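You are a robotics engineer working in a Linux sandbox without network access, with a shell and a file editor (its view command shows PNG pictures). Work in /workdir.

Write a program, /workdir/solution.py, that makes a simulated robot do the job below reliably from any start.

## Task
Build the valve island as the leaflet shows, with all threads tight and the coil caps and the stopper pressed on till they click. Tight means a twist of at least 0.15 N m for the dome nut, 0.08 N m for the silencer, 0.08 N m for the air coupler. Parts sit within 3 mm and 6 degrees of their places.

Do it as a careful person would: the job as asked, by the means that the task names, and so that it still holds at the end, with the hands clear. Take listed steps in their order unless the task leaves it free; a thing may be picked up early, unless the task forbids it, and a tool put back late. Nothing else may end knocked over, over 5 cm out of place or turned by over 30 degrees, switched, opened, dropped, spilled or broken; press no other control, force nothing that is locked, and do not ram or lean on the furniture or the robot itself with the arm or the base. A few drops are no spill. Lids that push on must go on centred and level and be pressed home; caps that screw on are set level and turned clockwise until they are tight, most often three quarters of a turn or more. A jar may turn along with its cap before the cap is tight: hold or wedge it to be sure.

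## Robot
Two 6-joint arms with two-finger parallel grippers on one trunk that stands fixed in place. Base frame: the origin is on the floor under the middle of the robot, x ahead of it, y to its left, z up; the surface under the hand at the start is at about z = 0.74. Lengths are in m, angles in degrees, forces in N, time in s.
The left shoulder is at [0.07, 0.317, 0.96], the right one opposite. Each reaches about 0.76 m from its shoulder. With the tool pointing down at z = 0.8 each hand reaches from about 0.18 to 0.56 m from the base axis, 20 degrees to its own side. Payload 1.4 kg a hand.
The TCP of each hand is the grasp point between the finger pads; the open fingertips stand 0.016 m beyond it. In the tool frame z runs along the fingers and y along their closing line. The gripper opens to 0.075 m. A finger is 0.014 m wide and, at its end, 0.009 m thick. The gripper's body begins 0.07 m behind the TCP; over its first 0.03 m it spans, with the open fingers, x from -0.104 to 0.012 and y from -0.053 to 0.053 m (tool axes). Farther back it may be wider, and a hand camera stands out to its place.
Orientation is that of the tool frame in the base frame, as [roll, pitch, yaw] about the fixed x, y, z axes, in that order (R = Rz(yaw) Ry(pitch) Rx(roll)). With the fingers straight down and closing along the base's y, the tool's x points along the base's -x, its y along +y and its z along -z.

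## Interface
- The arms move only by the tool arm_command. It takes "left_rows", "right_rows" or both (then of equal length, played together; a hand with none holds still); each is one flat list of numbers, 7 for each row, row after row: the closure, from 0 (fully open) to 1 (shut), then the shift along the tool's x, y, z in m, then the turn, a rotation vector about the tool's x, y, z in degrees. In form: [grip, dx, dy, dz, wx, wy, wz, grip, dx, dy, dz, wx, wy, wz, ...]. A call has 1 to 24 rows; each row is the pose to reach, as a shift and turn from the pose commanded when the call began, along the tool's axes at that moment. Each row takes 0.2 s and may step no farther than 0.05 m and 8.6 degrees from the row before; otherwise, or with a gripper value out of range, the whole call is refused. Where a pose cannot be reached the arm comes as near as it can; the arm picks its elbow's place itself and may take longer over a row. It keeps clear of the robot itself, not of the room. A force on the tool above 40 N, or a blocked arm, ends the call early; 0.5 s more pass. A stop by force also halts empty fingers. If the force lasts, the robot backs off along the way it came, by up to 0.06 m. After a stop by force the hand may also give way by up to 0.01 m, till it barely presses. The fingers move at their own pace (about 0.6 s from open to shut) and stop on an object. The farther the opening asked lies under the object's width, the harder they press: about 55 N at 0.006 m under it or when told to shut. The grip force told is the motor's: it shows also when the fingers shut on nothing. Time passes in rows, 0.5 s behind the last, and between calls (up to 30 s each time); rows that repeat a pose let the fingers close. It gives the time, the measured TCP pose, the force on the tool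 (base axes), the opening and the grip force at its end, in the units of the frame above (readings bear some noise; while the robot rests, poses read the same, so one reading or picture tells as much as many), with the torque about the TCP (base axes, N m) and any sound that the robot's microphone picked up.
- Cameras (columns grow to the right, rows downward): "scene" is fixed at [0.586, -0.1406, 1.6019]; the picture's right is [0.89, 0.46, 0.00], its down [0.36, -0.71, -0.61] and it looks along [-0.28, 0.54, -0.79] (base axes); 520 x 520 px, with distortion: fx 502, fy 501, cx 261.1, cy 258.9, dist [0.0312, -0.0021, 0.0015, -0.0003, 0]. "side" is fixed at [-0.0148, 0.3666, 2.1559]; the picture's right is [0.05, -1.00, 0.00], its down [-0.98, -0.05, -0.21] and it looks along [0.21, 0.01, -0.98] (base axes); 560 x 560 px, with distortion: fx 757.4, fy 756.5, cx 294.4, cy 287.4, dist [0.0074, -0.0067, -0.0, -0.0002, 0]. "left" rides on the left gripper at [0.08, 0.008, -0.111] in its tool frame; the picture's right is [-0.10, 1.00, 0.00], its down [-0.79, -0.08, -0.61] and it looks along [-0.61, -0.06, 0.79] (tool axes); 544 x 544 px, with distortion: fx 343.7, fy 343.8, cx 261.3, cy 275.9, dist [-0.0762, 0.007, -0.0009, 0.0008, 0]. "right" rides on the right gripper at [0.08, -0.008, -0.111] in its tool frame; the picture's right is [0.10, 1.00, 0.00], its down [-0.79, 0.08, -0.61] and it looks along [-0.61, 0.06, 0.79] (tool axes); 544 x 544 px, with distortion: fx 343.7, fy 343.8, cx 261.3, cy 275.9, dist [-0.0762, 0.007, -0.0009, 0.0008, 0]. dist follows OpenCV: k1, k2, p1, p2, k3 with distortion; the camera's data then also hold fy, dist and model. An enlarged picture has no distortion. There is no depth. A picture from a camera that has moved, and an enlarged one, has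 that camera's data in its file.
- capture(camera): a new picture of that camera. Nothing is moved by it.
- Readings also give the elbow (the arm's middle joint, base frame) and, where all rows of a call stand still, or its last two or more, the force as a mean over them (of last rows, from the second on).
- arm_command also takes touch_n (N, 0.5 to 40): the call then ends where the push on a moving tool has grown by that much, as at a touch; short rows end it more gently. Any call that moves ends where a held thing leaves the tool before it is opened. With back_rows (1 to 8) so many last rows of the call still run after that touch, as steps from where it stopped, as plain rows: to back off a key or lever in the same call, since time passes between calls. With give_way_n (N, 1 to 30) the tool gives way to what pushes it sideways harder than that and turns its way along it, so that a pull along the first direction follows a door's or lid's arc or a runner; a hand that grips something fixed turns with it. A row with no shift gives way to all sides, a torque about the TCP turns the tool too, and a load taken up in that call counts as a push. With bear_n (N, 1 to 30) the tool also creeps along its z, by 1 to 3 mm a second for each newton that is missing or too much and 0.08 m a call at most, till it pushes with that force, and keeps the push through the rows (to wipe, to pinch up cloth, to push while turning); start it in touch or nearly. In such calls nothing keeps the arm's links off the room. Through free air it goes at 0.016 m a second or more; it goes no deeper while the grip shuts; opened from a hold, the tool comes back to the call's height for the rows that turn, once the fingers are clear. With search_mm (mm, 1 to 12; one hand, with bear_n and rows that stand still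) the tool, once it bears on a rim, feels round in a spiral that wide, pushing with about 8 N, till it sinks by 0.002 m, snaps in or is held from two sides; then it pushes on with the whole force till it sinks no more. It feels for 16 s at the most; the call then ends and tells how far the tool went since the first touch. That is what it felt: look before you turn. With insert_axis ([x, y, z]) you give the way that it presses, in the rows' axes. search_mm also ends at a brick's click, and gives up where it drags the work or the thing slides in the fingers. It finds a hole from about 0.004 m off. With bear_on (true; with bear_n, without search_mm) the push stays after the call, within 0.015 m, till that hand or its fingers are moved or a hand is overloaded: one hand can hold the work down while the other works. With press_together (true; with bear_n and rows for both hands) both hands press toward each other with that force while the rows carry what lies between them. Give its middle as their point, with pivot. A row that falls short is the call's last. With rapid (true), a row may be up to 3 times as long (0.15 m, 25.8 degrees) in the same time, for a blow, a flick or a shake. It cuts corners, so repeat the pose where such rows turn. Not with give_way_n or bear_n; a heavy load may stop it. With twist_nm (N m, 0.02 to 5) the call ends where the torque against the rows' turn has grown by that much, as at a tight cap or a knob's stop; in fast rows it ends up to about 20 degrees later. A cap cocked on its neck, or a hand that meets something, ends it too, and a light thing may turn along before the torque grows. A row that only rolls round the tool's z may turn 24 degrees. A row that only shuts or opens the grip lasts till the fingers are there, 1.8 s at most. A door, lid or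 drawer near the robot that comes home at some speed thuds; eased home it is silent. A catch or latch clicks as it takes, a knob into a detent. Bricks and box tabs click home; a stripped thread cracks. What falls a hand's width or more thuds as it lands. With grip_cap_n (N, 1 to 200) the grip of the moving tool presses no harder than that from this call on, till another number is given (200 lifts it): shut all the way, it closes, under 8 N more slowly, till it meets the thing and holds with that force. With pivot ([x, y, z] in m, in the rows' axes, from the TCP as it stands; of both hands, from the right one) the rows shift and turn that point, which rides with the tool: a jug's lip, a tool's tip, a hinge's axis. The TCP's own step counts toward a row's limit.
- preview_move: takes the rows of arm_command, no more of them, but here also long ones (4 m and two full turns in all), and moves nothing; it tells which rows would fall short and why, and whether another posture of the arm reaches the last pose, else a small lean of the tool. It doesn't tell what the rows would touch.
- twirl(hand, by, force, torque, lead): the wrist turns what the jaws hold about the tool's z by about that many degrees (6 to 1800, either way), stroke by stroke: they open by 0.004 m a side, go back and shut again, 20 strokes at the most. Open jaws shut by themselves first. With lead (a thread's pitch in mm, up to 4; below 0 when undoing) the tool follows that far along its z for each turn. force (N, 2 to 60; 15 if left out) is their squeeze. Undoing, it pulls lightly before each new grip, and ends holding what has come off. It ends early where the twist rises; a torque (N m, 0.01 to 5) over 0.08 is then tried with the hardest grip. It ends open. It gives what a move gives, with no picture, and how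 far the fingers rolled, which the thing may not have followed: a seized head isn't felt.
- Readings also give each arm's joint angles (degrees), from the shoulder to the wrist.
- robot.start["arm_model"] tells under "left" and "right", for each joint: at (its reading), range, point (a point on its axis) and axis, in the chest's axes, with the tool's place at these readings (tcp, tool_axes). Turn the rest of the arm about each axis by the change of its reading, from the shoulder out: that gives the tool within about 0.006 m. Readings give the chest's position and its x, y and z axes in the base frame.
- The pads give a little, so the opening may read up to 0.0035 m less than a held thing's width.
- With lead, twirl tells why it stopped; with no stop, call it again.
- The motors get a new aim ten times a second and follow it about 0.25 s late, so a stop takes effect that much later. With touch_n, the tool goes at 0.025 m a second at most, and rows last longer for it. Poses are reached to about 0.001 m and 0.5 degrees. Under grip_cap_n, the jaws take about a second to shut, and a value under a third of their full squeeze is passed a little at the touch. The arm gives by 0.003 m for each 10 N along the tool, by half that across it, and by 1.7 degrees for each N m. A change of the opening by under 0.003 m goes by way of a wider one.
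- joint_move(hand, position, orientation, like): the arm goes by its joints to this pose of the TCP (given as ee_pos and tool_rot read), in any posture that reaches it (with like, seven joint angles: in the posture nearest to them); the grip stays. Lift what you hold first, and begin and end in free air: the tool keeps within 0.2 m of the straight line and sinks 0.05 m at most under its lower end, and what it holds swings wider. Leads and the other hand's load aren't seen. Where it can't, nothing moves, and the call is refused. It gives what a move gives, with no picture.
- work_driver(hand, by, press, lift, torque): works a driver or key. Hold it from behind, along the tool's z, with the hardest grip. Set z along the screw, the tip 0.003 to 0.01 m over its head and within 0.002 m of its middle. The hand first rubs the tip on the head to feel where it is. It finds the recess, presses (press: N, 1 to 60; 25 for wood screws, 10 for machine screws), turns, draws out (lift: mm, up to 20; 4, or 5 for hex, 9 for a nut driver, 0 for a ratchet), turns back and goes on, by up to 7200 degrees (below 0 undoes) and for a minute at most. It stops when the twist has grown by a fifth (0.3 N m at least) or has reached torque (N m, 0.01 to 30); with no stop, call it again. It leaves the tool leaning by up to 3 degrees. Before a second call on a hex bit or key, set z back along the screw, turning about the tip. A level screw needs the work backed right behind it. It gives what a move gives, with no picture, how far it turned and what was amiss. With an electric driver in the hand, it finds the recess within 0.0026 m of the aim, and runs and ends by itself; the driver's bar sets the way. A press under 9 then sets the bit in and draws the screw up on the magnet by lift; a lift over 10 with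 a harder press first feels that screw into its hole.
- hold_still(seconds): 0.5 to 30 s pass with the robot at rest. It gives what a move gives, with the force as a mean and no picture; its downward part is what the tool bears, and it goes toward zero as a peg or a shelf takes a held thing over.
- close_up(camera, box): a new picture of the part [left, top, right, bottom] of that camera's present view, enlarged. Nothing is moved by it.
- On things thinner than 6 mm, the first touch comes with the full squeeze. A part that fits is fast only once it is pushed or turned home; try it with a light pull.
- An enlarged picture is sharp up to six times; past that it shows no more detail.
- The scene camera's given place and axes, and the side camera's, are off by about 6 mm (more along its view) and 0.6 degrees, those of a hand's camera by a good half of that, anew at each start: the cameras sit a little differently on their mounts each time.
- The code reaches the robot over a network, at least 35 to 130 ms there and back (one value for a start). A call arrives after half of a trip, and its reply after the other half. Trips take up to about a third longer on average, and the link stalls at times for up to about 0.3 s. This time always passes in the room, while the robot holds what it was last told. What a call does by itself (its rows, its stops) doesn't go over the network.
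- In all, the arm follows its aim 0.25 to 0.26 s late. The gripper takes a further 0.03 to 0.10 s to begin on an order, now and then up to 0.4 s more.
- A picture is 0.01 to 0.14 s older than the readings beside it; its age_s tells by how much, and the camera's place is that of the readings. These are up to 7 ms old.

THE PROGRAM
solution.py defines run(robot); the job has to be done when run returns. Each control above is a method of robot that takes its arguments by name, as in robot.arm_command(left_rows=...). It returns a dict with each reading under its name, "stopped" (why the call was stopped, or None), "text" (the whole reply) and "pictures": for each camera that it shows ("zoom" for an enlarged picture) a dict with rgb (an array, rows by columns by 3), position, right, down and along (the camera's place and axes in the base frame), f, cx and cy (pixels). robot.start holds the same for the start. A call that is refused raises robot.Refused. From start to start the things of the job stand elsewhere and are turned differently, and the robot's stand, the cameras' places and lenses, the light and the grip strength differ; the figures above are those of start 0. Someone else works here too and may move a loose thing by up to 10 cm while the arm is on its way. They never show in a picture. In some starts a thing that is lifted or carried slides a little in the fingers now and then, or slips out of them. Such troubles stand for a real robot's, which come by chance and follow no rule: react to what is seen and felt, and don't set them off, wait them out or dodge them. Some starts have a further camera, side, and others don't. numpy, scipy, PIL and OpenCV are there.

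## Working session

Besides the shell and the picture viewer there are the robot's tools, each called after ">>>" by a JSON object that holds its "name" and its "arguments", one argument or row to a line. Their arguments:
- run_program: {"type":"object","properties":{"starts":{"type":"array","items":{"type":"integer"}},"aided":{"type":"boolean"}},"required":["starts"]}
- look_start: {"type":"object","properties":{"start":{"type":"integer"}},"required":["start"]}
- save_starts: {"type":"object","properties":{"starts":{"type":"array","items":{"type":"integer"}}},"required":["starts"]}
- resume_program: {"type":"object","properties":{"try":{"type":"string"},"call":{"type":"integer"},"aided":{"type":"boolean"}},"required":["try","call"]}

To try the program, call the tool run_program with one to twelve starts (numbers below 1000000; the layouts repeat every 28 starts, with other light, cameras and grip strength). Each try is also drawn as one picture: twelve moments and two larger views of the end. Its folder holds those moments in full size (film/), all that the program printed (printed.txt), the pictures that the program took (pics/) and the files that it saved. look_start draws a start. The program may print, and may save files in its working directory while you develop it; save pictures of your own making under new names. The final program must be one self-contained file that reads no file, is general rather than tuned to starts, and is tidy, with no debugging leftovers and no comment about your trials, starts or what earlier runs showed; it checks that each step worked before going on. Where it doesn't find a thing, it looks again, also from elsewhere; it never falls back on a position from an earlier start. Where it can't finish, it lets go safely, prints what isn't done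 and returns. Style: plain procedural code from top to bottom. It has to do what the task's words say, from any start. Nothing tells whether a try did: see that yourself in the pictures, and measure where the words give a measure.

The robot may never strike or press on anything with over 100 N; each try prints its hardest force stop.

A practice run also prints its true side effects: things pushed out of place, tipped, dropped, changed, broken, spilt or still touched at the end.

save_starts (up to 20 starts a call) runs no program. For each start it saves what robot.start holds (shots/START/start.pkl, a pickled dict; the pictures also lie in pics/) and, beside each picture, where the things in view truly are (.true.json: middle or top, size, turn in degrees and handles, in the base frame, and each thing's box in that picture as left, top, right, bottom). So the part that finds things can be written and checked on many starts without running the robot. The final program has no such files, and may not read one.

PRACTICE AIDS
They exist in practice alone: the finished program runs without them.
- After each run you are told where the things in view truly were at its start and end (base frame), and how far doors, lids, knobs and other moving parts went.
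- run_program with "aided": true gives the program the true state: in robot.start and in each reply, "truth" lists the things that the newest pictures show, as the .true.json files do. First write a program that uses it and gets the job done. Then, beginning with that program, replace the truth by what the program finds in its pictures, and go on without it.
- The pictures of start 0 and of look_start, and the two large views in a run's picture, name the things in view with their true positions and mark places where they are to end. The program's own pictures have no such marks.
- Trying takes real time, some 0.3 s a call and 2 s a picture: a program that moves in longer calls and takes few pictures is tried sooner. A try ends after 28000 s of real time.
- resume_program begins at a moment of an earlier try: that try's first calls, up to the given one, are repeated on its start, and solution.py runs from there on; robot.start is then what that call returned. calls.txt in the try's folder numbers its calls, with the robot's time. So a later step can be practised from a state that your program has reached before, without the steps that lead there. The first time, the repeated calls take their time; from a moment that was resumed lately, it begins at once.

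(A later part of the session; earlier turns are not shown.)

View /tmp/a.png

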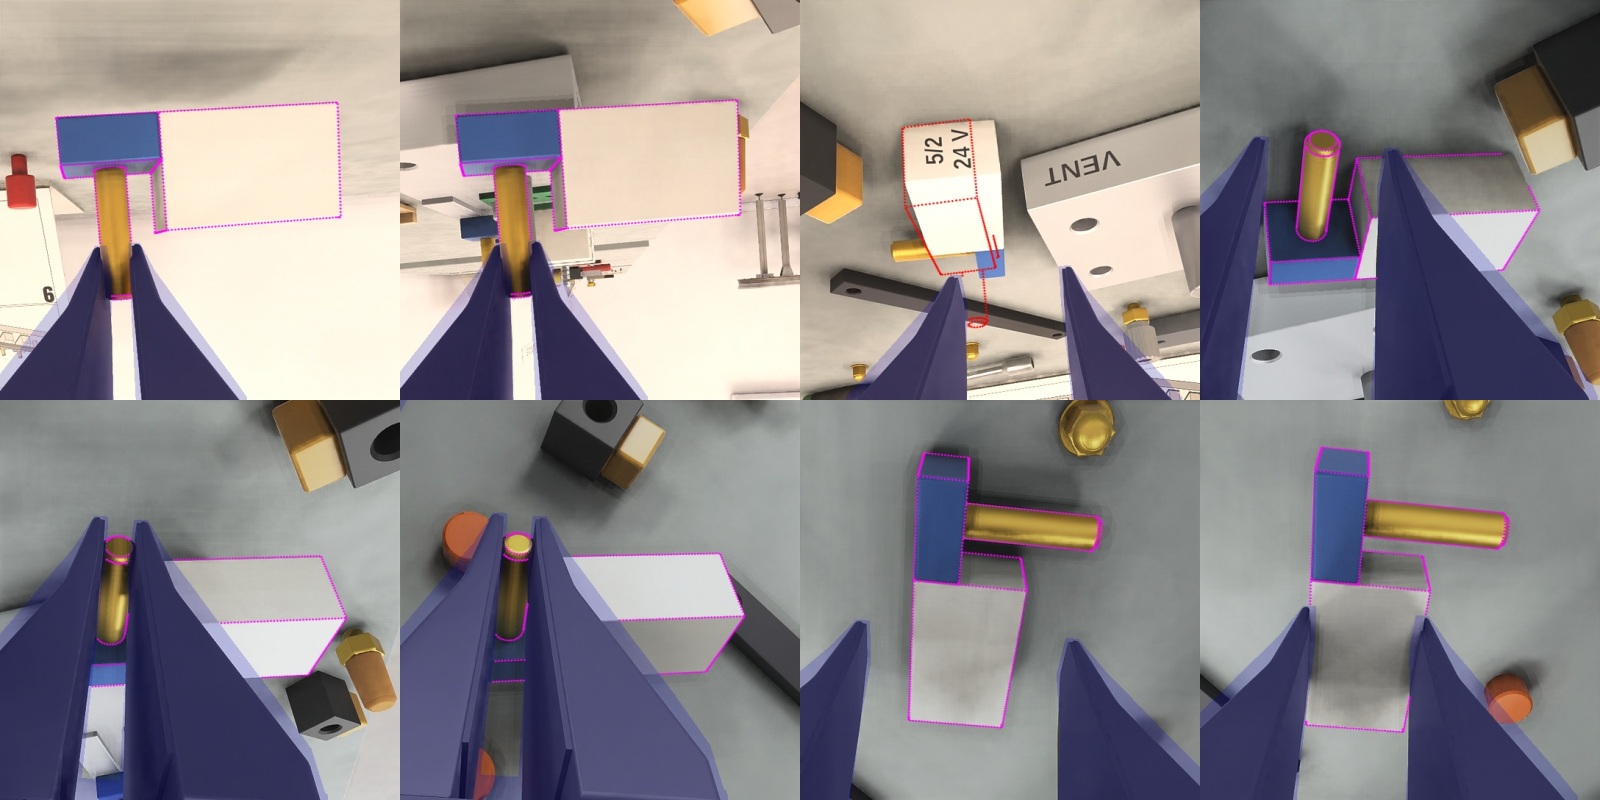

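```bash
cd /workdir; wc -l src/*.py; cat src/l_mounting.py
```

```text
   170 src/a_geometry.py
   156 src/b_shapes.py
    42 src/c_colours.py
   354 src/d_vision.py
   154 src/e_calibration.py
   164 src/f_motion.py
   264 src/g_finding.py
   213 src/h_looking.py
   349 src/i_routes.py
   322 src/j_grasps.py
   236 src/k_handling.py
   183 src/k_pushing.py
   250 src/l_mounting.py
   206 src/n_job.py
  3063 total


# ---------------------------------------------------------------- fitting parts on the manifold

PRESSED = ("cap", "stopper")


def over_seat(cell, seat, height):
    """The tool's pose that holds the part at a height over a pose on the manifold."""
    return moved(manifold_pose(cell) @ seat, UP * height) @ inverse(held_pose(cell))


def seat_error(cell, seat, x=None):
    """How the followed part lies off a pose on the manifold, along and about the manifold's axes."""
    return unshift(pose(p=-seat[:3, 3]) @ inverse(manifold_pose(cell, x)) @ part_pose(cell, x) @ inverse(pose(seat[:3, :3])))


def look_at_seat(cell, thing, whole=False):
    """Measures the manifold and the held part in one picture, after a wider one if asked."""
    if whole:
        thing.pose = part_pose(cell)
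        find_work(cell, shoot(cell, cell.holder))
    view = view_part(cell, cell.holder, thing, max(0.045 - MODELS[thing.kind].radius, 0.012))
    if not measure_manifold(cell, view) and not whole:
        find_work(cell, shoot(cell, cell.holder))
    find_in_hand(cell, view, thing)


def enter(cell, plan, seat):
    """Lowers the held part onto its pins or stud, or into its hole; where it lands beside them, it hops and tries again."""
    hand, thing, entry, dip = plan.hand, plan.thing, seat.entry, max(6 * MM + seat.rest / 3, 0.28 * seat.entry)
    cell.tried.append(over_seat(cell, plan.seat, 0))
    arrive(cell, hand, over_seat(cell, plan.seat, entry), 22 * MM, without=[thing])
    loosen_grip(cell, 0.3 * MM)
    look_at_seat(cell, thing, True)
    sight = (inverse(manifold_pose(cell)) @ (part_pose(cell) - camera_pose(cell, hand)))[:3, 3] * [1, 1, 0]
    goal = moved(plan.seat, seat.lead * sight / norm(sight))
    for attempt in range(10):
        if pose_costs(cell, hand, over_seat(cell, goal, seat.rest + 2 * MM)[None], cell.arms[hand].width, obstacles(cell, [thing])) == np.inf:
            raise RuntimeError(f"the {thing.kind} has slid too far in the fingers")
        if attempt or norm(seat_error(cell, goal)[:2]) > 6 * MM or norm(seat_error(cell, goal)[3:]) > 4 * DEG:
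            arrive(cell, hand, over_seat(cell, goal, entry), 8 * MM, without=[thing])
        else:
            close_in(cell, hand, over_seat(cell, goal, entry), 9 * MM)
        look_at_seat(cell, thing)
        close_in(cell, hand, over_seat(cell, goal, entry), -dip, False)
        loosen_manifold(cell, 0.7 * MM)
        loosen_grip(cell, 0.3 * MM)
        look_at_seat(cell, thing)
        height = seat_error(cell, goal)[2]
        if thing.kind in THREADED and not seat.rest < height < entry and (height < entry or cell.arms[hand].force[2] > 2):
            learn(cell, lambda x: seat_error(cell, goal, x)[2:3] - np.clip(height, seat.rest, entry), np.eye(1) / (0.4 * MM) ** 2)
        error = seat_error(cell, goal)
        sunk = error[2] < max(entry - dip / 2, (entry + seat.rest) / 2) + 1.5 * MM * (thing.kind == "nut")
        if sunk and norm(error[:2]) < (1.7 * MM if thing.kind == "nut" else 2.5 * MM):
            learn(cell, lambda x: seat_error(cell, plan.seat, x)[:2], np.eye(2) / (0.4 * MM) ** 2)
            thing.seat, thing.fast = moved(plan.seat, UP * seat.rest), False
            return
        glide(cell, hand, [moved(tool_pose(cell, hand), UP * (entry + 10 * MM - error[2]))], last=0.01)
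        loosen_manifold(cell, 0.7 * MM)
    raise RuntimeError(f"the {thing.kind} does not go onto its seat")


def clicked(cell):
    """Whether a catch was heard to take, and not to give again."""
    return max(cell.sounds.rfind("snap"), cell.sounds.rfind("click")) > cell.sounds.rfind("pop")


def press_home(cell, hand, goal, forces):
    """Presses down at a pose ever harder till a click is heard, and eases off."""
    for force in forces:
        if not clicked(cell):
            bear_down(cell, hand, goal, force)
    bear_down(cell, hand, tool_pose(cell, hand), 0)


def push_top(cell, thing):
    """Presses on a part that stands on its seat with the shut fingertips; gives the hand that did it."""
    top = MODELS[thing.kind].corners[:, 2].max() / MM
    stroke = plan_stroke(cell, thing, [site((0, 0, top), 0, 0, top)], STROKE_STEP, None)
    hover_seated(cell, stroke.hand, thing, stroke.grip, stroke.site)
    work_fingers(cell, stroke.hand, 0, 30)
    reach_grip(cell, stroke.hand, moved(thing.pose @ stroke.grip, 4 * MM * UP), stroke.site)
    press_home(cell, stroke.hand, thing.pose @ stroke.grip, (7, 12, 18, 25))
    glide(cell, stroke.hand, [backed_off(thing.pose @ stroke.grip, 25 * MM)], last=0.015)
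    work_fingers(cell, stroke.hand, 30 * MM)
    return stroke.hand


def check_seat(cell, hand, thing, seat):
    """Looks, from elsewhere too, whether a part that was let go sits on its seat; one that does not is loose again."""
    loosen_manifold(cell, 1.5 * MM)
    goal, thing.seat = pose(thing.seat[:3, :3], seat.pose[:3, 3]), None
    remodel(cell)
    doubt = np.array([0.7 * MM, 0.7 * MM, 1.5 * MM, 2 * DEG, 2 * DEG, (8 if thing.kind in THREADED else 2) * DEG])
    for attempt in range(3):
        thing.pose = manifold_pose(cell) @ goal
        view = shoot(cell, hand) if hand and not attempt else look_at(cell, middle_of(thing), (0.16, 0.22))
        if view is None:
            continue
        find_work(cell, view)
        for scale in (1, 3):
            set_part(cell, manifold_pose(cell) @ goal, scale * doubt)
            if measure_part(cell, view_part(cell, view.hand, thing, 0.012), thing):
                centred = learn(cell, lambda x: seat_error(cell, goal, x)[:2], np.eye(2) / (0.6 * MM) ** 2, limit=16) < 16
                error = seat_error(cell, goal)
                if centred and error[2] < (1.5 if thing.kind == "gasket" else 2.2) * MM and norm(error[3:5]) < 5 * DEG:
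                    thing.seat = goal
                    return remodel(cell)
                cell.handled = None
                break
    thing.fast = False
    raise RuntimeError(f"the {thing.kind} does not sit right")


# ---------------------------------------------------------------- screwing
#
# A part is run down its thread in long strokes, till the twist rises. Then it is gripped anew,
# by its flats where they can be had, and turned on slowly till the twist is well over the one asked.

STROKE_STEP = 10 * DEG
PITCH = 1 * MM
TIGHT = {"nut": 0.15, "silencer": 0.08, "coupler": 0.08}
TURNING_SITES = {"nut": [site((0, 0, 5.5), 90, 10, 3.5, 55)],
                 "silencer": [site((0, 0, 28), 90, 14, 21, 55), site((0, 0, 11), 90, 17, 9, 55)],
                 "coupler": [site((0, 0, 34), 90, 21.8, 26, 55)]}
FLATS = (10 * MM, 17 * MM)


def stroke_costs(cell, hand, thing, start, width):
    """The cost of each pose of a clockwise turn about a part from a tool pose, with shut and with open fingers."""
    poses = np.array([spun(start, -k * STROKE_STEP, thing.pose[:3, 3]) for k in range(36)])
    columns = obstacles(cell, [thing])
    return [pose_costs(cell, hand, poses, width + margin, columns) for margin in (4 * MM, 10 * MM)]


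def longest_stroke(shut, wide, most):
    """The merit and the angle of the best stroke from the first of some poses."""
    ahead = np.arange(1, int(most / STROKE_STEP + 1.5))
    merits = ahead * STROKE_STEP * max(1, 2 / most) - np.cumsum(np.where(shut[ahead] < 2.5, 0.1 * shut[ahead] ** 2, np.inf)) - 0.4 * wide[ahead]
    return merits.max(), ahead[merits.argmax()] * STROKE_STEP * np.isfinite(merits.max())


def plan_stroke(cell, thing, places, most, last_hand):
    """The best stroke at the first of some sites that allows one: the hand, its pose in the manifold's frame and the angle."""
    for place in places:
        best = Record(merit=-np.inf)
        for hand, tilt in itertools.product(working_hands(cell), np.array([0, 15, 28, -12]) * DEG):
            start = thing.pose @ grasp_at(place, 1, tilt)
            shut, wide = stroke_costs(cell, hand, thing, start, place.width)
            for k in range(0, 36, 6 if place.width in FLATS else 1):
                merit, angle = longest_stroke(np.roll(shut, -k), np.roll(wide, -k), most)
                merit -= 0.6 * wide[k] + 2 * abs(tilt) + 0.5 * (hand != last_hand)
                if merit > best.merit:
                    grip = inverse(thing.pose) @ spun(start, -k * STROKE_STEP, thing.pose[:3, 3])
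                    best = Record(merit=merit, hand=hand, site=place, grip=grip, angle=angle)
        if best.merit > -np.inf:
            return best
    raise RuntimeError(f"no hand has room to turn the {thing.kind}")


def hover_seated(cell, hand, thing, grip, place):
    """Brings the open fingers over a part that is on the manifold; grip is the tool's pose in the part's frame."""
    for attempt in range(3):
        goal = thing.pose @ grip
        arrive(cell, hand, goal, depth_of(thing, goal) + 8 * MM, best_opening(cell, thing, goal, place.width))
        view = shoot(cell, hand, middle_of(thing), 0.055)
        if not measure_manifold(cell, view):
            find_work(cell, shoot(cell, hand))
        set_part(cell, thing.pose, np.array([0.3 * MM, 0.3 * MM, 0.5 * MM, 0.5 * DEG, 0.5 * DEG, 8 * DEG]))
        if place.width in FLATS and measure_part(cell, view, thing):
            thing.seat = spun(thing.seat, seat_error(cell, thing.seat)[5])
        refresh(cell)
        gap = unshift(inverse(goal) @ thing.pose @ grip)
        if norm(gap[:3]) < 7 * MM and norm(gap[3:]) < 12 * DEG:
            break


def grip_seated(cell, hand, thing, grip, place):
    hover_seated(cell, hand, thing, grip, place)
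    reach_grip(cell, hand, thing.pose @ grip, place)
    shut_on(cell, hand, thing, place)
    set_part(cell, thing.pose, np.full(6, 0.5 * MM))
    reframe_part(cell, hand)


def twist_on(cell, hand, angle, twist):
    """Turns the held part on from where the robot's aim stands, so that nothing shifts sideways; tells whether the twist rose that much."""
    tool, axis, n = tool_pose(cell, hand), part_pose(cell)[:3, 3], int(angle / (2.5 * DEG)) + 1
    steps = [unshift(inverse(tool) @ spun(tool, -angle * min(k + 1, n) / n, axis)) for k in range(n + 1)]
    rows = [float(x) for step in steps for x in (1, *step[:3], *step[3:] / DEG)]
    reply = cell.robot.arm_command(**{hand + "_rows": rows}, twist_nm=float(twist))
    take_readings(cell, reply)
    lose_aim(cell, hand)
    return "torque" in (reply["stopped"] or "")


def turn_held(cell, hand, thing, angle, pace, twist, again=0.0):
    """Turns the held part clockwise about its own axis, bearing lightly on it; tells whether the twist rose that much.

    With again, the twist has to rise a second time within that further angle.
    """
    n, start = int(angle / pace) + 1, tool_pose(cell, hand)
    poses = np.array([spun(start, -angle * k / n, part_pose(cell)[:3, 3]) for k in range(n + 1)])
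    lean = np.clip(np.diff(joints_for(cell, hand, poses), axis=0) / PRESLIDING, -1, 1)
    postures = list(joints_for(cell, hand, poses[1:], lean))
    risen = drive(cell, hand, [row(q, push=np.r_[-2 * UP, 0, 0, 0]) for q in postures + postures[-1:]], False, twist_nm=float(twist))
    if risen and again:
        risen = twist_on(cell, hand, again, twist)
    turned = (0.5 - unshift(tool_pose(cell, hand) @ inverse(start))[5]) % (2 * np.pi) - 0.5
    thing.seat = moved(spun(thing.seat, seat_error(cell, thing.seat)[5]), -UP * PITCH * turned / (2 * np.pi))
    return risen


def start_thread(cell, hand, thing):
    """Gives the part its first turn, and feels by a light pull whether its thread has caught."""
    angle = longest_stroke(*stroke_costs(cell, hand, thing, tool_pose(cell, hand), cell.arms[hand].width), 150 * DEG)[1]
    height = tool_pose(cell, hand)[2, 3]
    turn_held(cell, hand, thing, max(angle, 30 * DEG), 7 * DEG, 0.2)
    if cell.arms[hand].force[2] > -2.5:
        bear_down(cell, hand, moved(tool_pose(cell, hand), 3 * MM * UP), -3)
    if tool_pose(cell, hand)[2, 3] > height + 5 * MM:
        thing.seat = None
        raise RuntimeError(f"the thread of the {thing.kind} has not caught")
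    let_go(cell, hand, thing)


def screw_in(cell, hand, thing, seat):
    """Turns a part in its thread, stroke by stroke, till it is tight; gives the hand that did it."""
    snug, tight, pulls, sites = False, False, 0, TURNING_SITES[thing.kind]
    for attempt in range(50):
        loosen_manifold(cell, 2 * MM)
        refresh(cell)
        left = (thing.seat - seat.pose)[2, 3] / PITCH * 2 * np.pi
        stroke = plan_stroke(cell, thing, sites[::-1] if snug else sites, (80 if snug else 240) * DEG, hand)
        hand = stroke.hand
        grip_seated(cell, hand, thing, stroke.grip, stroke.site)
        if snug:
            twist = TIGHT[thing.kind] * np.clip(2.2 - 0.1 * pulls, 1.1, 1.45)
            tight = turn_held(cell, hand, thing, 0.7 * stroke.angle, 2.5 * DEG, twist, 0.3 * stroke.angle)
            tight &= left < 300 * DEG or pulls > 1
            snug, pulls = left - stroke.angle < 300 * DEG, pulls + 1
        else:
            snug = turn_held(cell, hand, thing, stroke.angle, 7 * DEG, 0.15 if left - stroke.angle > 300 * DEG else 0.065)
            snug |= left - stroke.angle < -300 * DEG
        thing.seat[2, 3] = max(thing.seat[2, 3], seat.pose[2, 3] - PITCH)
        let_go(cell, hand, thing)
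        if tight:
            return hand
    raise RuntimeError(f"the {thing.kind} does not come tight")
```

```bash
cd /workdir; cat src/j_grasps.py
```

```text
# ---------------------------------------------------------------- choosing grasps
#
# A part goes to its seat in one grasp where that suits both ends. Otherwise it is taken
# in any way that works, and set down upright on a free spot from which a good grasp is open.

TIP = 16 * MM
HOVER = 35 * MM
TIP_CORNERS = np.array([[x, y, TIP] for x in (-6 * MM, 6 * MM) for y in (-0.5, 0.5)])


def site(point, line, width, floor, force=30, cost=0.0):
    """Where a part is gripped: the point, the closing line's angle about z, the width, the tips' lowest height."""
    return Record(point=np.array(point) * MM, axis=turn(2, line * DEG)[:, 0], width=width * MM, floor=floor * MM, force=force, cost=cost)


SITES = {
    "gasket": [site((0, 0, 1.5), 90, 48, 0, 20), site((0, 0, 1.5), 0, 24, 0, 20, 1.0)],
    "valve": [site((0, 3, 21), 0, 22, 10)],
    "bar": [site((0, 0, 4), 90, 16, 1, 40)],
    "nut": [site((0, 0, 5.5), 90, 10, 3.5)],
    "coil": [site((0, 0, 18), 0, 22, 9)],
    "cap": [site((0, 0, 7), 0, 18, 2.5)],
    "silencer": [site((0, 0, 11), 90, 17, 9)],
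    "coupler": [site((0, 0, 31), 0, 21.8, 20)],
    "stopper": [site((0, 0, 21), 0, 15, 16)],
}
TILT_COST = {"gasket": 4, "valve": 1, "bar": 3, "nut": 6, "coil": 1, "cap": 2, "silencer": 6, "coupler": 6, "stopper": 2}


def grasp_at(place, side, tilt):
    """The tool's pose in the part's frame, with its y along one side of the closing line and tilted about that."""
    R = np.c_[np.cross(side * place.axis, UP), side * place.axis, UP] @ turn(1, -tilt) @ FINGERS_DOWN
    G = pose(R, place.point - R[:, 2] * (7 + 7 * abs(tilt)) * MM)
    return moved(G, UP * max(place.floor - apply(G, TIP_CORNERS)[:, 2].min(), 0))


GRASPS = {kind: [Record(site=place, tool=grasp_at(place, side, tilt), opening=place.width, cost=place.cost + TILT_COST[kind] * abs(tilt))
                 for place in places for side in (1, -1)[:1 + (MODELS[kind].symmetry == 1)] for tilt in np.array([-22, -12, 0, 12, 25, 35]) * DEG]
          for kind, places in SITES.items()}


def copies(repeats):
    """The turns about z under which a part stays the same."""
    return np.array([pose(turn(2, angle)) for angle in np.arange(repeats or 24) * 2 * np.pi / (repeats or 24)])


def backed_off(poses, distance):
    """Tool poses drawn back from a part: upward between the fingers, or along them where they point toward the platform."""
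    back, line = -poses[..., :3, 2], poses[..., :3, 1]
    upward = UP - line * line[..., 2:] * (abs(line[..., 2:]) > 0.15)
    near = (poses[..., 0, 3] < 0.21) & (abs(poses[..., 1, 3]) < 0.48) & (back[..., 0] > 0)
    poses = poses.copy()
    poses[..., :3, 3] += distance * np.where(near[..., None], back, upward / norm(upward)[..., None])
    return poses


def table_gaps(poses, balls):
    """The hand's room over the table at each pose; the fingertips may touch it."""
    return np.where(above_table(poses, balls * [1, 1, 1, 0]) > -3 * MM, above_table(poses, balls[balls[:, 2] < -0.015]) + 2 * MM, -1)


def pose_costs(cell, hand, poses, opening, columns, lift=HOVER):
    """How awkward each tool pose is, along with the way to it; infinite where it cannot be had."""
    balls = hand_balls(opening)
    q, above = joints_for(cell, hand, poses), joints_for(cell, hand, backed_off(poses, lift))
    room = np.minimum(room_in_joints(q), room_in_joints(above))
    good = np.flatnonzero((room > 0) & (q[:, 0] * SIDE[hand] > -80 * DEG))
    gaps = np.full(len(poses), -1.0)
    gaps[good] = table_gaps(poses[good], balls)
    good = np.flatnonzero(gaps > -1.5 * MM)
    gaps[good] = np.minimum(gaps[good], clearance(columns, poses[good], balls))
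    near = (gaps > -1.5 * MM) & (poses[:, 0, 3] < 0.36)
    gaps[near] = np.minimum(gaps[near], np.minimum(gap_to_itself(hand, q[near]), gap_to_itself(hand, above[near])) / 2)
    good = gaps > -1.5 * MM
    costs = np.full(len(poses), np.inf)
    costs[good] = (3 * np.exp(-gaps[good] / (3 * MM)) + 3 * np.exp(-room[good] / (8 * DEG)) + 0.15 * q[good, 5] ** 2
                   + 1.2 * np.exp((cell.arms[hand].easy_elbow - np.minimum(q, above)[good, 2]) / (12 * DEG)))
    return costs


def mixed_costs(cell, hand, tools, openings, columns, lift=HOVER):
    """The costs of tool poses whose openings differ along the first axis."""
    openings = np.round(np.asarray(openings) / (2 * MM)) * 2 * MM
    costs = np.empty(tools.shape[:-2])
    for opening in np.unique(openings):
        some = openings == opening
        costs[some] = pose_costs(cell, hand, tools[some].reshape(-1, 4, 4), opening, columns, lift).reshape(costs[some].shape)
    return costs


def grasp_costs(cell, hand, kind, poses, margin, columns, lift=HOVER):
    """The cost of the hand's pose for each good grasp (rows) with the part at each pose (columns), and those poses."""
    tools = poses @ np.array([grasp.tool for grasp in GRASPS[kind]])[:, None]
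    return mixed_costs(cell, hand, tools, [grasp.opening + 2 * margin for grasp in GRASPS[kind]], columns, lift), tools


def repeat_costs(cell, tools):
    """A charge on tool poses like those at which something has failed."""
    return sum(2.5 * np.exp(-norm((tools - failed)[..., :3, 3]) / 0.04 - ((tools - failed)[..., :3, :3] ** 2).sum((-1, -2)) / 1.5)
               for failed in cell.tried)


def going_costs(cell, hand, tools):
    """What it costs to go and grip at some tool poses."""
    return 0.3 * norm(joints_for(cell, hand, tools) - cell.arms[hand].q) + repeat_costs(cell, tools)


def seating_costs(cell, hand, seat, columns):
    """The cost of each good grasp at a seat, and the part's best pose there in the manifold's frame."""
    poses = seat.pose @ copies(ROUND if seat.kind in THREADED else MODELS[seat.kind].symmetry)
    costs, tools = grasp_costs(cell, hand, seat.kind, manifold_pose(cell) @ poses, 2.5 * MM, columns, seat.entry + 30 * MM)
    costs += repeat_costs(cell, tools)
    if seat.kind in THREADED:
        costs = np.mean([np.roll(costs, k, 1) for k in range(5)], 0)
    return costs.min(1) + [grasp.cost for grasp in GRASPS[seat.kind]], poses[costs.argmin(1)]


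def working_hands(cell):
    return [hand for hand, arm in cell.arms.items() if arm.calibrated]


def plan_direct(cell, thing, seat):
    """The best single grasp from a part's place to its seat."""
    columns, starts = obstacles(cell, [thing]), thing.pose @ copies(MODELS[thing.kind].symmetry)
    plans = []
    for hand in working_hands(cell):
        costs, tools = grasp_costs(cell, hand, thing.kind, starts, 5 * MM, columns)
        back, goals = seating_costs(cell, hand, seat, columns)
        costs += going_costs(cell, hand, tools) + back[:, None]
        k, copy = np.unravel_index(costs.argmin(), costs.shape)
        plans.append(Record(cost=costs.min(), hand=hand, thing=thing, grasp=GRASPS[thing.kind][k], start=starts[copy], seat=goals[k]))
    return min(plans, key=lambda plan: plan.cost)


# ---------------------------------------------------------------- moving a part to a better place

SKIN_STEP = 2 * MM
RELAY_COST = 2.5
LYING_COST = 25


def skin_of(shape):
    """Points all over a part's outside; for each the closing line through it, and the part's width and middle along that."""
    counts = np.ceil(np.ptp(shape.corners, axis=0) / SKIN_STEP - 0.1)
    grid = np.stack(np.meshgrid(*[np.arange(n) - (n - 1) / 2 for n in counts]), -1).reshape(-1, 3) * SKIN_STEP + shape.middle
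    points, axes = [], []
    for solid in shape.solids:
        heights = grid @ solid.normals.T - solid.offsets
        k, face = np.nonzero((heights > -SKIN_STEP) & (heights.max(1, keepdims=True) <= 0))
        normals = solid.normals[face]
        on_face = grid[k] - normals * heights[k, face][:, None]
        bare = np.all([((on_face + 0.3 * MM * normals) @ s.normals.T - s.offsets).max(1) > 0 for s in shape.solids], 0)
        bare &= (on_face @ solid.normals.T - solid.offsets).max(1) < 0.01 * MM
        points += list(on_face[bare])
        axes += [n if abs(n[2]) > 0.99 else n * [1, 1, 0] / norm(n[:2]) for n in normals[bare]]
    points, axes = np.array(points), np.array(axes)
    spans = [((points - p) @ axis)[norm(np.cross(points - p, axis)) < 2.5 * MM] for p, axis in zip(points, axes)]
    low, high = np.array([[span.min(), span.max()] for span in spans]).T
    return Record(points=points, axes=axes, widths=high - low, middles=points + axes * (low + high)[:, None] / 2, centre=points.mean(0))


SKINS = {kind: skin_of(MODELS[kind]) for kind in SITES}


def releases_of(kind):
    """The attitudes in which a part may be let go, those in which it then settles, and what each costs."""
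    shape, centre = MODELS[kind], SKINS[kind].centre
    foot = shape.corners[shape.corners[:, 2] < 0.5 * MM] - centre
    ways = [(np.eye(4), np.eye(4), 0.0)]
    for way, share in itertools.product(copies(12)[:, :3, 0], (0.4, 0.7, 1)):
        edge = (foot @ way).max()
        lean = share * min(0.7 * np.arctan2(edge, centre[2]), np.arcsin(min(8 * MM / edge, 1)))
        ways.append((resting(shape, UP * np.cos(lean) - way * np.sin(lean)), np.eye(4), 4 * share ** 2))
    for copy, up in itertools.product(copies(shape.symmetry or 12), shape.lying):
        rest = resting(shape, copy[:3, :3] @ up)
        ways.append((rest, rest, LYING_COST * (1 - rest[2, 2])))
    return Record(poses=np.array([way[0] for way in ways]), rests=np.array([way[1] for way in ways]), costs=np.array([way[2] for way in ways]))


RELEASES = {kind: releases_of(kind) for kind in SITES}


def release_costs(kind, tools, opening):
    """The cost of each way to let go (columns) of a part that is held with some tool poses in its frame (rows)."""
    poses = (pose(p=TABLE * UP) @ RELEASES[kind].poses @ tools[:, None]).reshape(-1, 4, 4)
    gaps = np.full(len(poses), -1.0)
    steep = poses[:, 2, 2] < -0.35
    gaps[steep] = table_gaps(poses[steep], hand_balls(opening + 8 * MM))
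    costs = np.where(gaps > 0, 3 * np.exp(-abs(gaps) / (4 * MM)) + 2 * (1 + poses[:, 2, 2]), np.inf)
    return costs.reshape(len(tools), -1) + RELEASES[kind].costs


def strew_grasps(random, thing, count):
    """Random tool poses round a part that keep the fingertips over its support; some stand askew to the faces they grip."""
    skin, T = SKINS[thing.kind], thing.pose
    k = random.choice(np.flatnonzero((abs(skin.axes @ T[2, :3]) < 0.6) & (abs(skin.widths - 0.029) < 0.023)), count)
    R = Rotation.from_euler("ZYX", random.uniform([-180, -68, -45], [180, 48, 45], (count, 3)), degrees=True).as_matrix() @ FINGERS_DOWN
    axes = skin.axes[k] @ T[:3, :3].T
    turning = np.cross(R[:, :, 1], axes * np.sign((axes * R[:, :, 1]).sum(1))[:, None])
    turning /= np.sinc(np.arcsin(np.minimum(norm(turning), 1)) / np.pi)[:, None]
    askew = np.minimum(np.clip(random.uniform(-25, 50, count), 0, 42) * DEG, norm(turning))
    rest = turning * (askew / norm(turning))[:, None]
    openings = skin.widths[k] + askew * random.uniform(8 * MM, 26 * MM, count)
    tools, squared = np.tile(np.eye(4), (2, count, 1, 1))
    tools[:, :3, :3] = Rotation.from_rotvec(turning - rest).as_matrix() @ R
    squared[:, :3, :3] = Rotation.from_rotvec(turning).as_matrix() @ R
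    middles = apply(T, skin.middles[k])
    tools[:, :3, 3] = middles - (tools[:, :3, :3] @ random.uniform([-3 * MM, 0, 5 * MM], [3 * MM, 0, 14 * MM], (count, 3))[..., None])[..., 0]
    floors = (tools[:, 2, 3] + TIP * tools[:, 2, 2] - 6 * MM * abs(tools[:, 2, 0]) - (openings / 2 + 6 * MM) * abs(tools[:, 2, 1])
              - apply(T, MODELS[thing.kind].corners)[:, 2].min())
    tools[:, :3, 3] += (backed_off(tools, 1.0) - tools)[:, :3, 3] * (np.maximum(-floors, 0) / np.sqrt(1 - tools[:, 2, 1] ** 2))[:, None]
    squared[:, :3, 3] = middles + Rotation.from_rotvec(rest).apply(tools[:, :3, 3] - middles)
    return Record(k=k, tools=tools, squared=squared, askew=askew, openings=openings, floors=floors)


def between_fingers(points, tools, margin):
    """For each tool pose, where points lie along its closing line; zero for those beside the fingers."""
    x, y, z = ((points - tools[:, None, :3, 3]) @ tools[:, :3, :3]).T
    heel = np.interp(z, [-44 * MM, 0, TIP], [-95 * MM, -14 * MM, -6 * MM])
    return (y * ((z < TIP - 0.3 * MM + margin) & (x < 6 * MM + margin) & (x > heel - margin))).T


def rough_grasps(cell, hand, thing, count, columns):
    """The best few of many random grasps that bite well and let the part be set down."""
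    skin, many = SKINS[thing.kind], strew_grasps(cell.random, thing, count)
    points, widths, own = apply(thing.pose, skin.points), skin.widths[many.k], inverse(thing.pose)
    lever = norm(np.cross(skin.middles - skin.centre, skin.axes))[many.k]
    costs = (mixed_costs(cell, hand, many.tools, many.openings + 8 * MM, columns) + going_costs(cell, hand, many.tools)
             + 11 * many.askew + 1.5 * (1 + many.tools[:, 2, 2]) + lever / 0.025)
    order, grasps = np.argsort(costs)[:min(np.isfinite(costs).sum(), 1200)], []
    for some in [order[first:first + 100] for first in range(0, len(order), 100)]:
        held, half = between_fingers(points, many.squared[some], 0), widths[some, None] / 2
        met = held * (between_fingers(points, backed_off(many.tools[some], 1.5 * MM * (thing.kind != "gasket")), 0) != 0)
        area = np.minimum((met > half - MM).sum(1), (met < MM - half).sum(1)) * SKIN_STEP ** 2
        passed = np.max([abs(between_fingers(points, backed_off(many.tools[some], d), 2 * MM)).max(1) for d in (0, 9 * MM)], 0)
        area *= 4 if thing.kind == "gasket" else 1
        good = (area > 10 * MM ** 2) & (abs(held) < half + 1.2 * MM).all(1) & (passed < many.openings[some] / 2 + 1.5 * MM)
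        for k, bite in zip(some[good], area[good]):
            place = Record(point=skin.middles[many.k[k]], axis=skin.axes[many.k[k]], width=widths[k],
                           floor=many.floors[k] * (many.floors[k] > MM), force=20 if thing.kind == "gasket" else 50)
            grasp = Record(site=place, tool=own @ many.tools[k], squared=own @ many.squared[k], opening=many.openings[k],
                           cost=costs[k] + 70 * MM ** 2 / bite)
            grasp.promise = grasp.cost + release_costs(thing.kind, grasp.squared[None], place.width).min()
            grasps.append(grasp)
    return sorted((grasp for grasp in grasps if grasp.promise < np.inf), key=lambda grasp: grasp.promise)[:6]


def free_spots(cell, kind, columns):
    """Poses at some places amid the things on the table, well apart, with room round them and within easy reach."""
    count, tried = (24, 1500) if kind == "bar" else (9, 500)
    places = table_places(cell.bench, (-0.42, 0.42), (-0.08, 0.24), 0.015)
    reach = np.array([norm((places - shoulder(hand))[:, :2]) for hand in working_hands(cell)])
    merits = np.minimum(gap_to(columns, places + [0, 0, 2 * MM]), 0.08) - 0.25 * abs(reach - 0.38).min(0)
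    merits += 0.015 * (reach.max(0) < 0.5) - (places[:, 0] < 0.25) + 0.005 * cell.random.random(len(places))
    inside = (places[:, :2] @ cell.ground[:, :2].T + cell.ground[:, 2]).max(1) < -0.035
    spots = []
    for place in places[inside][np.argsort(-merits[inside])[:tried]]:
        if len(spots) < count and all(norm(place - spot) > 0.07 for spot in spots):
            spots.append(place)
    return np.array([pose(p=spot) @ copies(12) for spot in spots])


def body_balls(kind):
    """Points all over a part's outline, as balls without size."""
    solids = MODELS[kind].solids
    points = [np.linspace(a, b, int(norm(b - a) / (8 * MM)) + 2)[1:] for s in solids for ring in (s.a, s.b)
              for a, b in zip(ring[::1 + len(ring) // 8], np.roll(ring[::1 + len(ring) // 8], 1, 0))]
    return np.c_[np.vstack(points), np.zeros(sum(map(len, points)))]


def onward_costs(cell, seat, spots, columns):
    """What it will cost to bring a part to a seat from each of some upright poses."""
    costs = np.min([(grasp_costs(cell, hand, seat.kind, spots.reshape(-1, 4, 4), 5 * MM, columns)[0]
                     + seating_costs(cell, hand, seat, columns)[0][:, None]).min(0) for hand in working_hands(cell)], 0)
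    repeats = MODELS[seat.kind].symmetry or 12
    return np.minimum(np.tile(costs.reshape(len(spots), repeats, -1).min(1), repeats).ravel(), 20)


def plan_release(cell, hand, thing, tool, width, spots, onward, columns):
    """Where to let go of a part that is held with a tool pose in its frame; one that has to lie is laid with its top toward the arm."""
    spots, ways = spots.reshape(-1, 4, 4), RELEASES[thing.kind]
    first = release_costs(thing.kind, tool[None], width)[0]
    best = Record(cost=np.inf)
    for k in np.argsort(first)[:12]:
        if first[k] + onward.min() + 2 < best.cost:
            poses, rests = spots @ ways.poses[k], spots @ ways.rests[k]
            inward = (shoulder(hand) - rests[:, :3, 3]) * [1, 1, 0]
            gaps = clearance(columns, rests, body_balls(thing.kind))
            costs = (first[k] + pose_costs(cell, hand, poses @ tool, width + 8 * MM, columns) + 2 * norm((poses - thing.pose)[:, :3, 3])
                     + np.where(gaps > 8 * MM, 3 * np.exp(-abs(gaps) / (8 * MM)), np.inf)
                     + np.where(rests[:, 2, 2] > 0.9, onward, onward.min() + 4 - 4 * (rests[:, :3, 2] * inward).sum(1) / norm(inward)))
            if costs.min() < best.cost:
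                best = Record(cost=costs.min(), pose=poses[costs.argmin()], rest=rests[costs.argmin()])
    return best


def plan_relay(cell, thing, later_costs):
    """The best grasp with which to set a part down on a spot that later_costs(spots, columns) favours."""
    columns = obstacles(cell, [thing])
    spots = free_spots(cell, thing.kind, columns)
    onward = later_costs(spots, columns)
    best = Record(cost=np.inf)
    for count in (2000, 12000, 60000):
        for hand in working_hands(cell):
            for grasp in rough_grasps(cell, hand, thing, count, columns):
                if RELAY_COST + grasp.promise + onward.min() < best.cost:
                    cost = RELAY_COST + grasp.cost + plan_release(cell, hand, thing, grasp.squared, grasp.site.width, spots, onward, columns).cost
                    best = min(best, Record(cost=cost, hand=hand, thing=thing, grasp=grasp, start=thing.pose, seat=None), key=lambda plan: plan.cost)
        if best.cost < onward.min() + np.log(count) + 2:
            break
    return best


def plan_move(cell, things, seat):
    """The cheapest next move that brings one of some like parts to a seat or nearer to it, or None."""
    best = min((plan_direct(cell, thing, seat) for thing in things), key=lambda plan: plan.cost)
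    for thing in things:
        if best.cost > (RELAY_COST + 4 if best.seat is not None else 14):
            best = min(best, plan_relay(cell, thing, functools.partial(onward_costs, cell, seat)), key=lambda plan: plan.cost)
    return best if best.cost < np.inf else None
```

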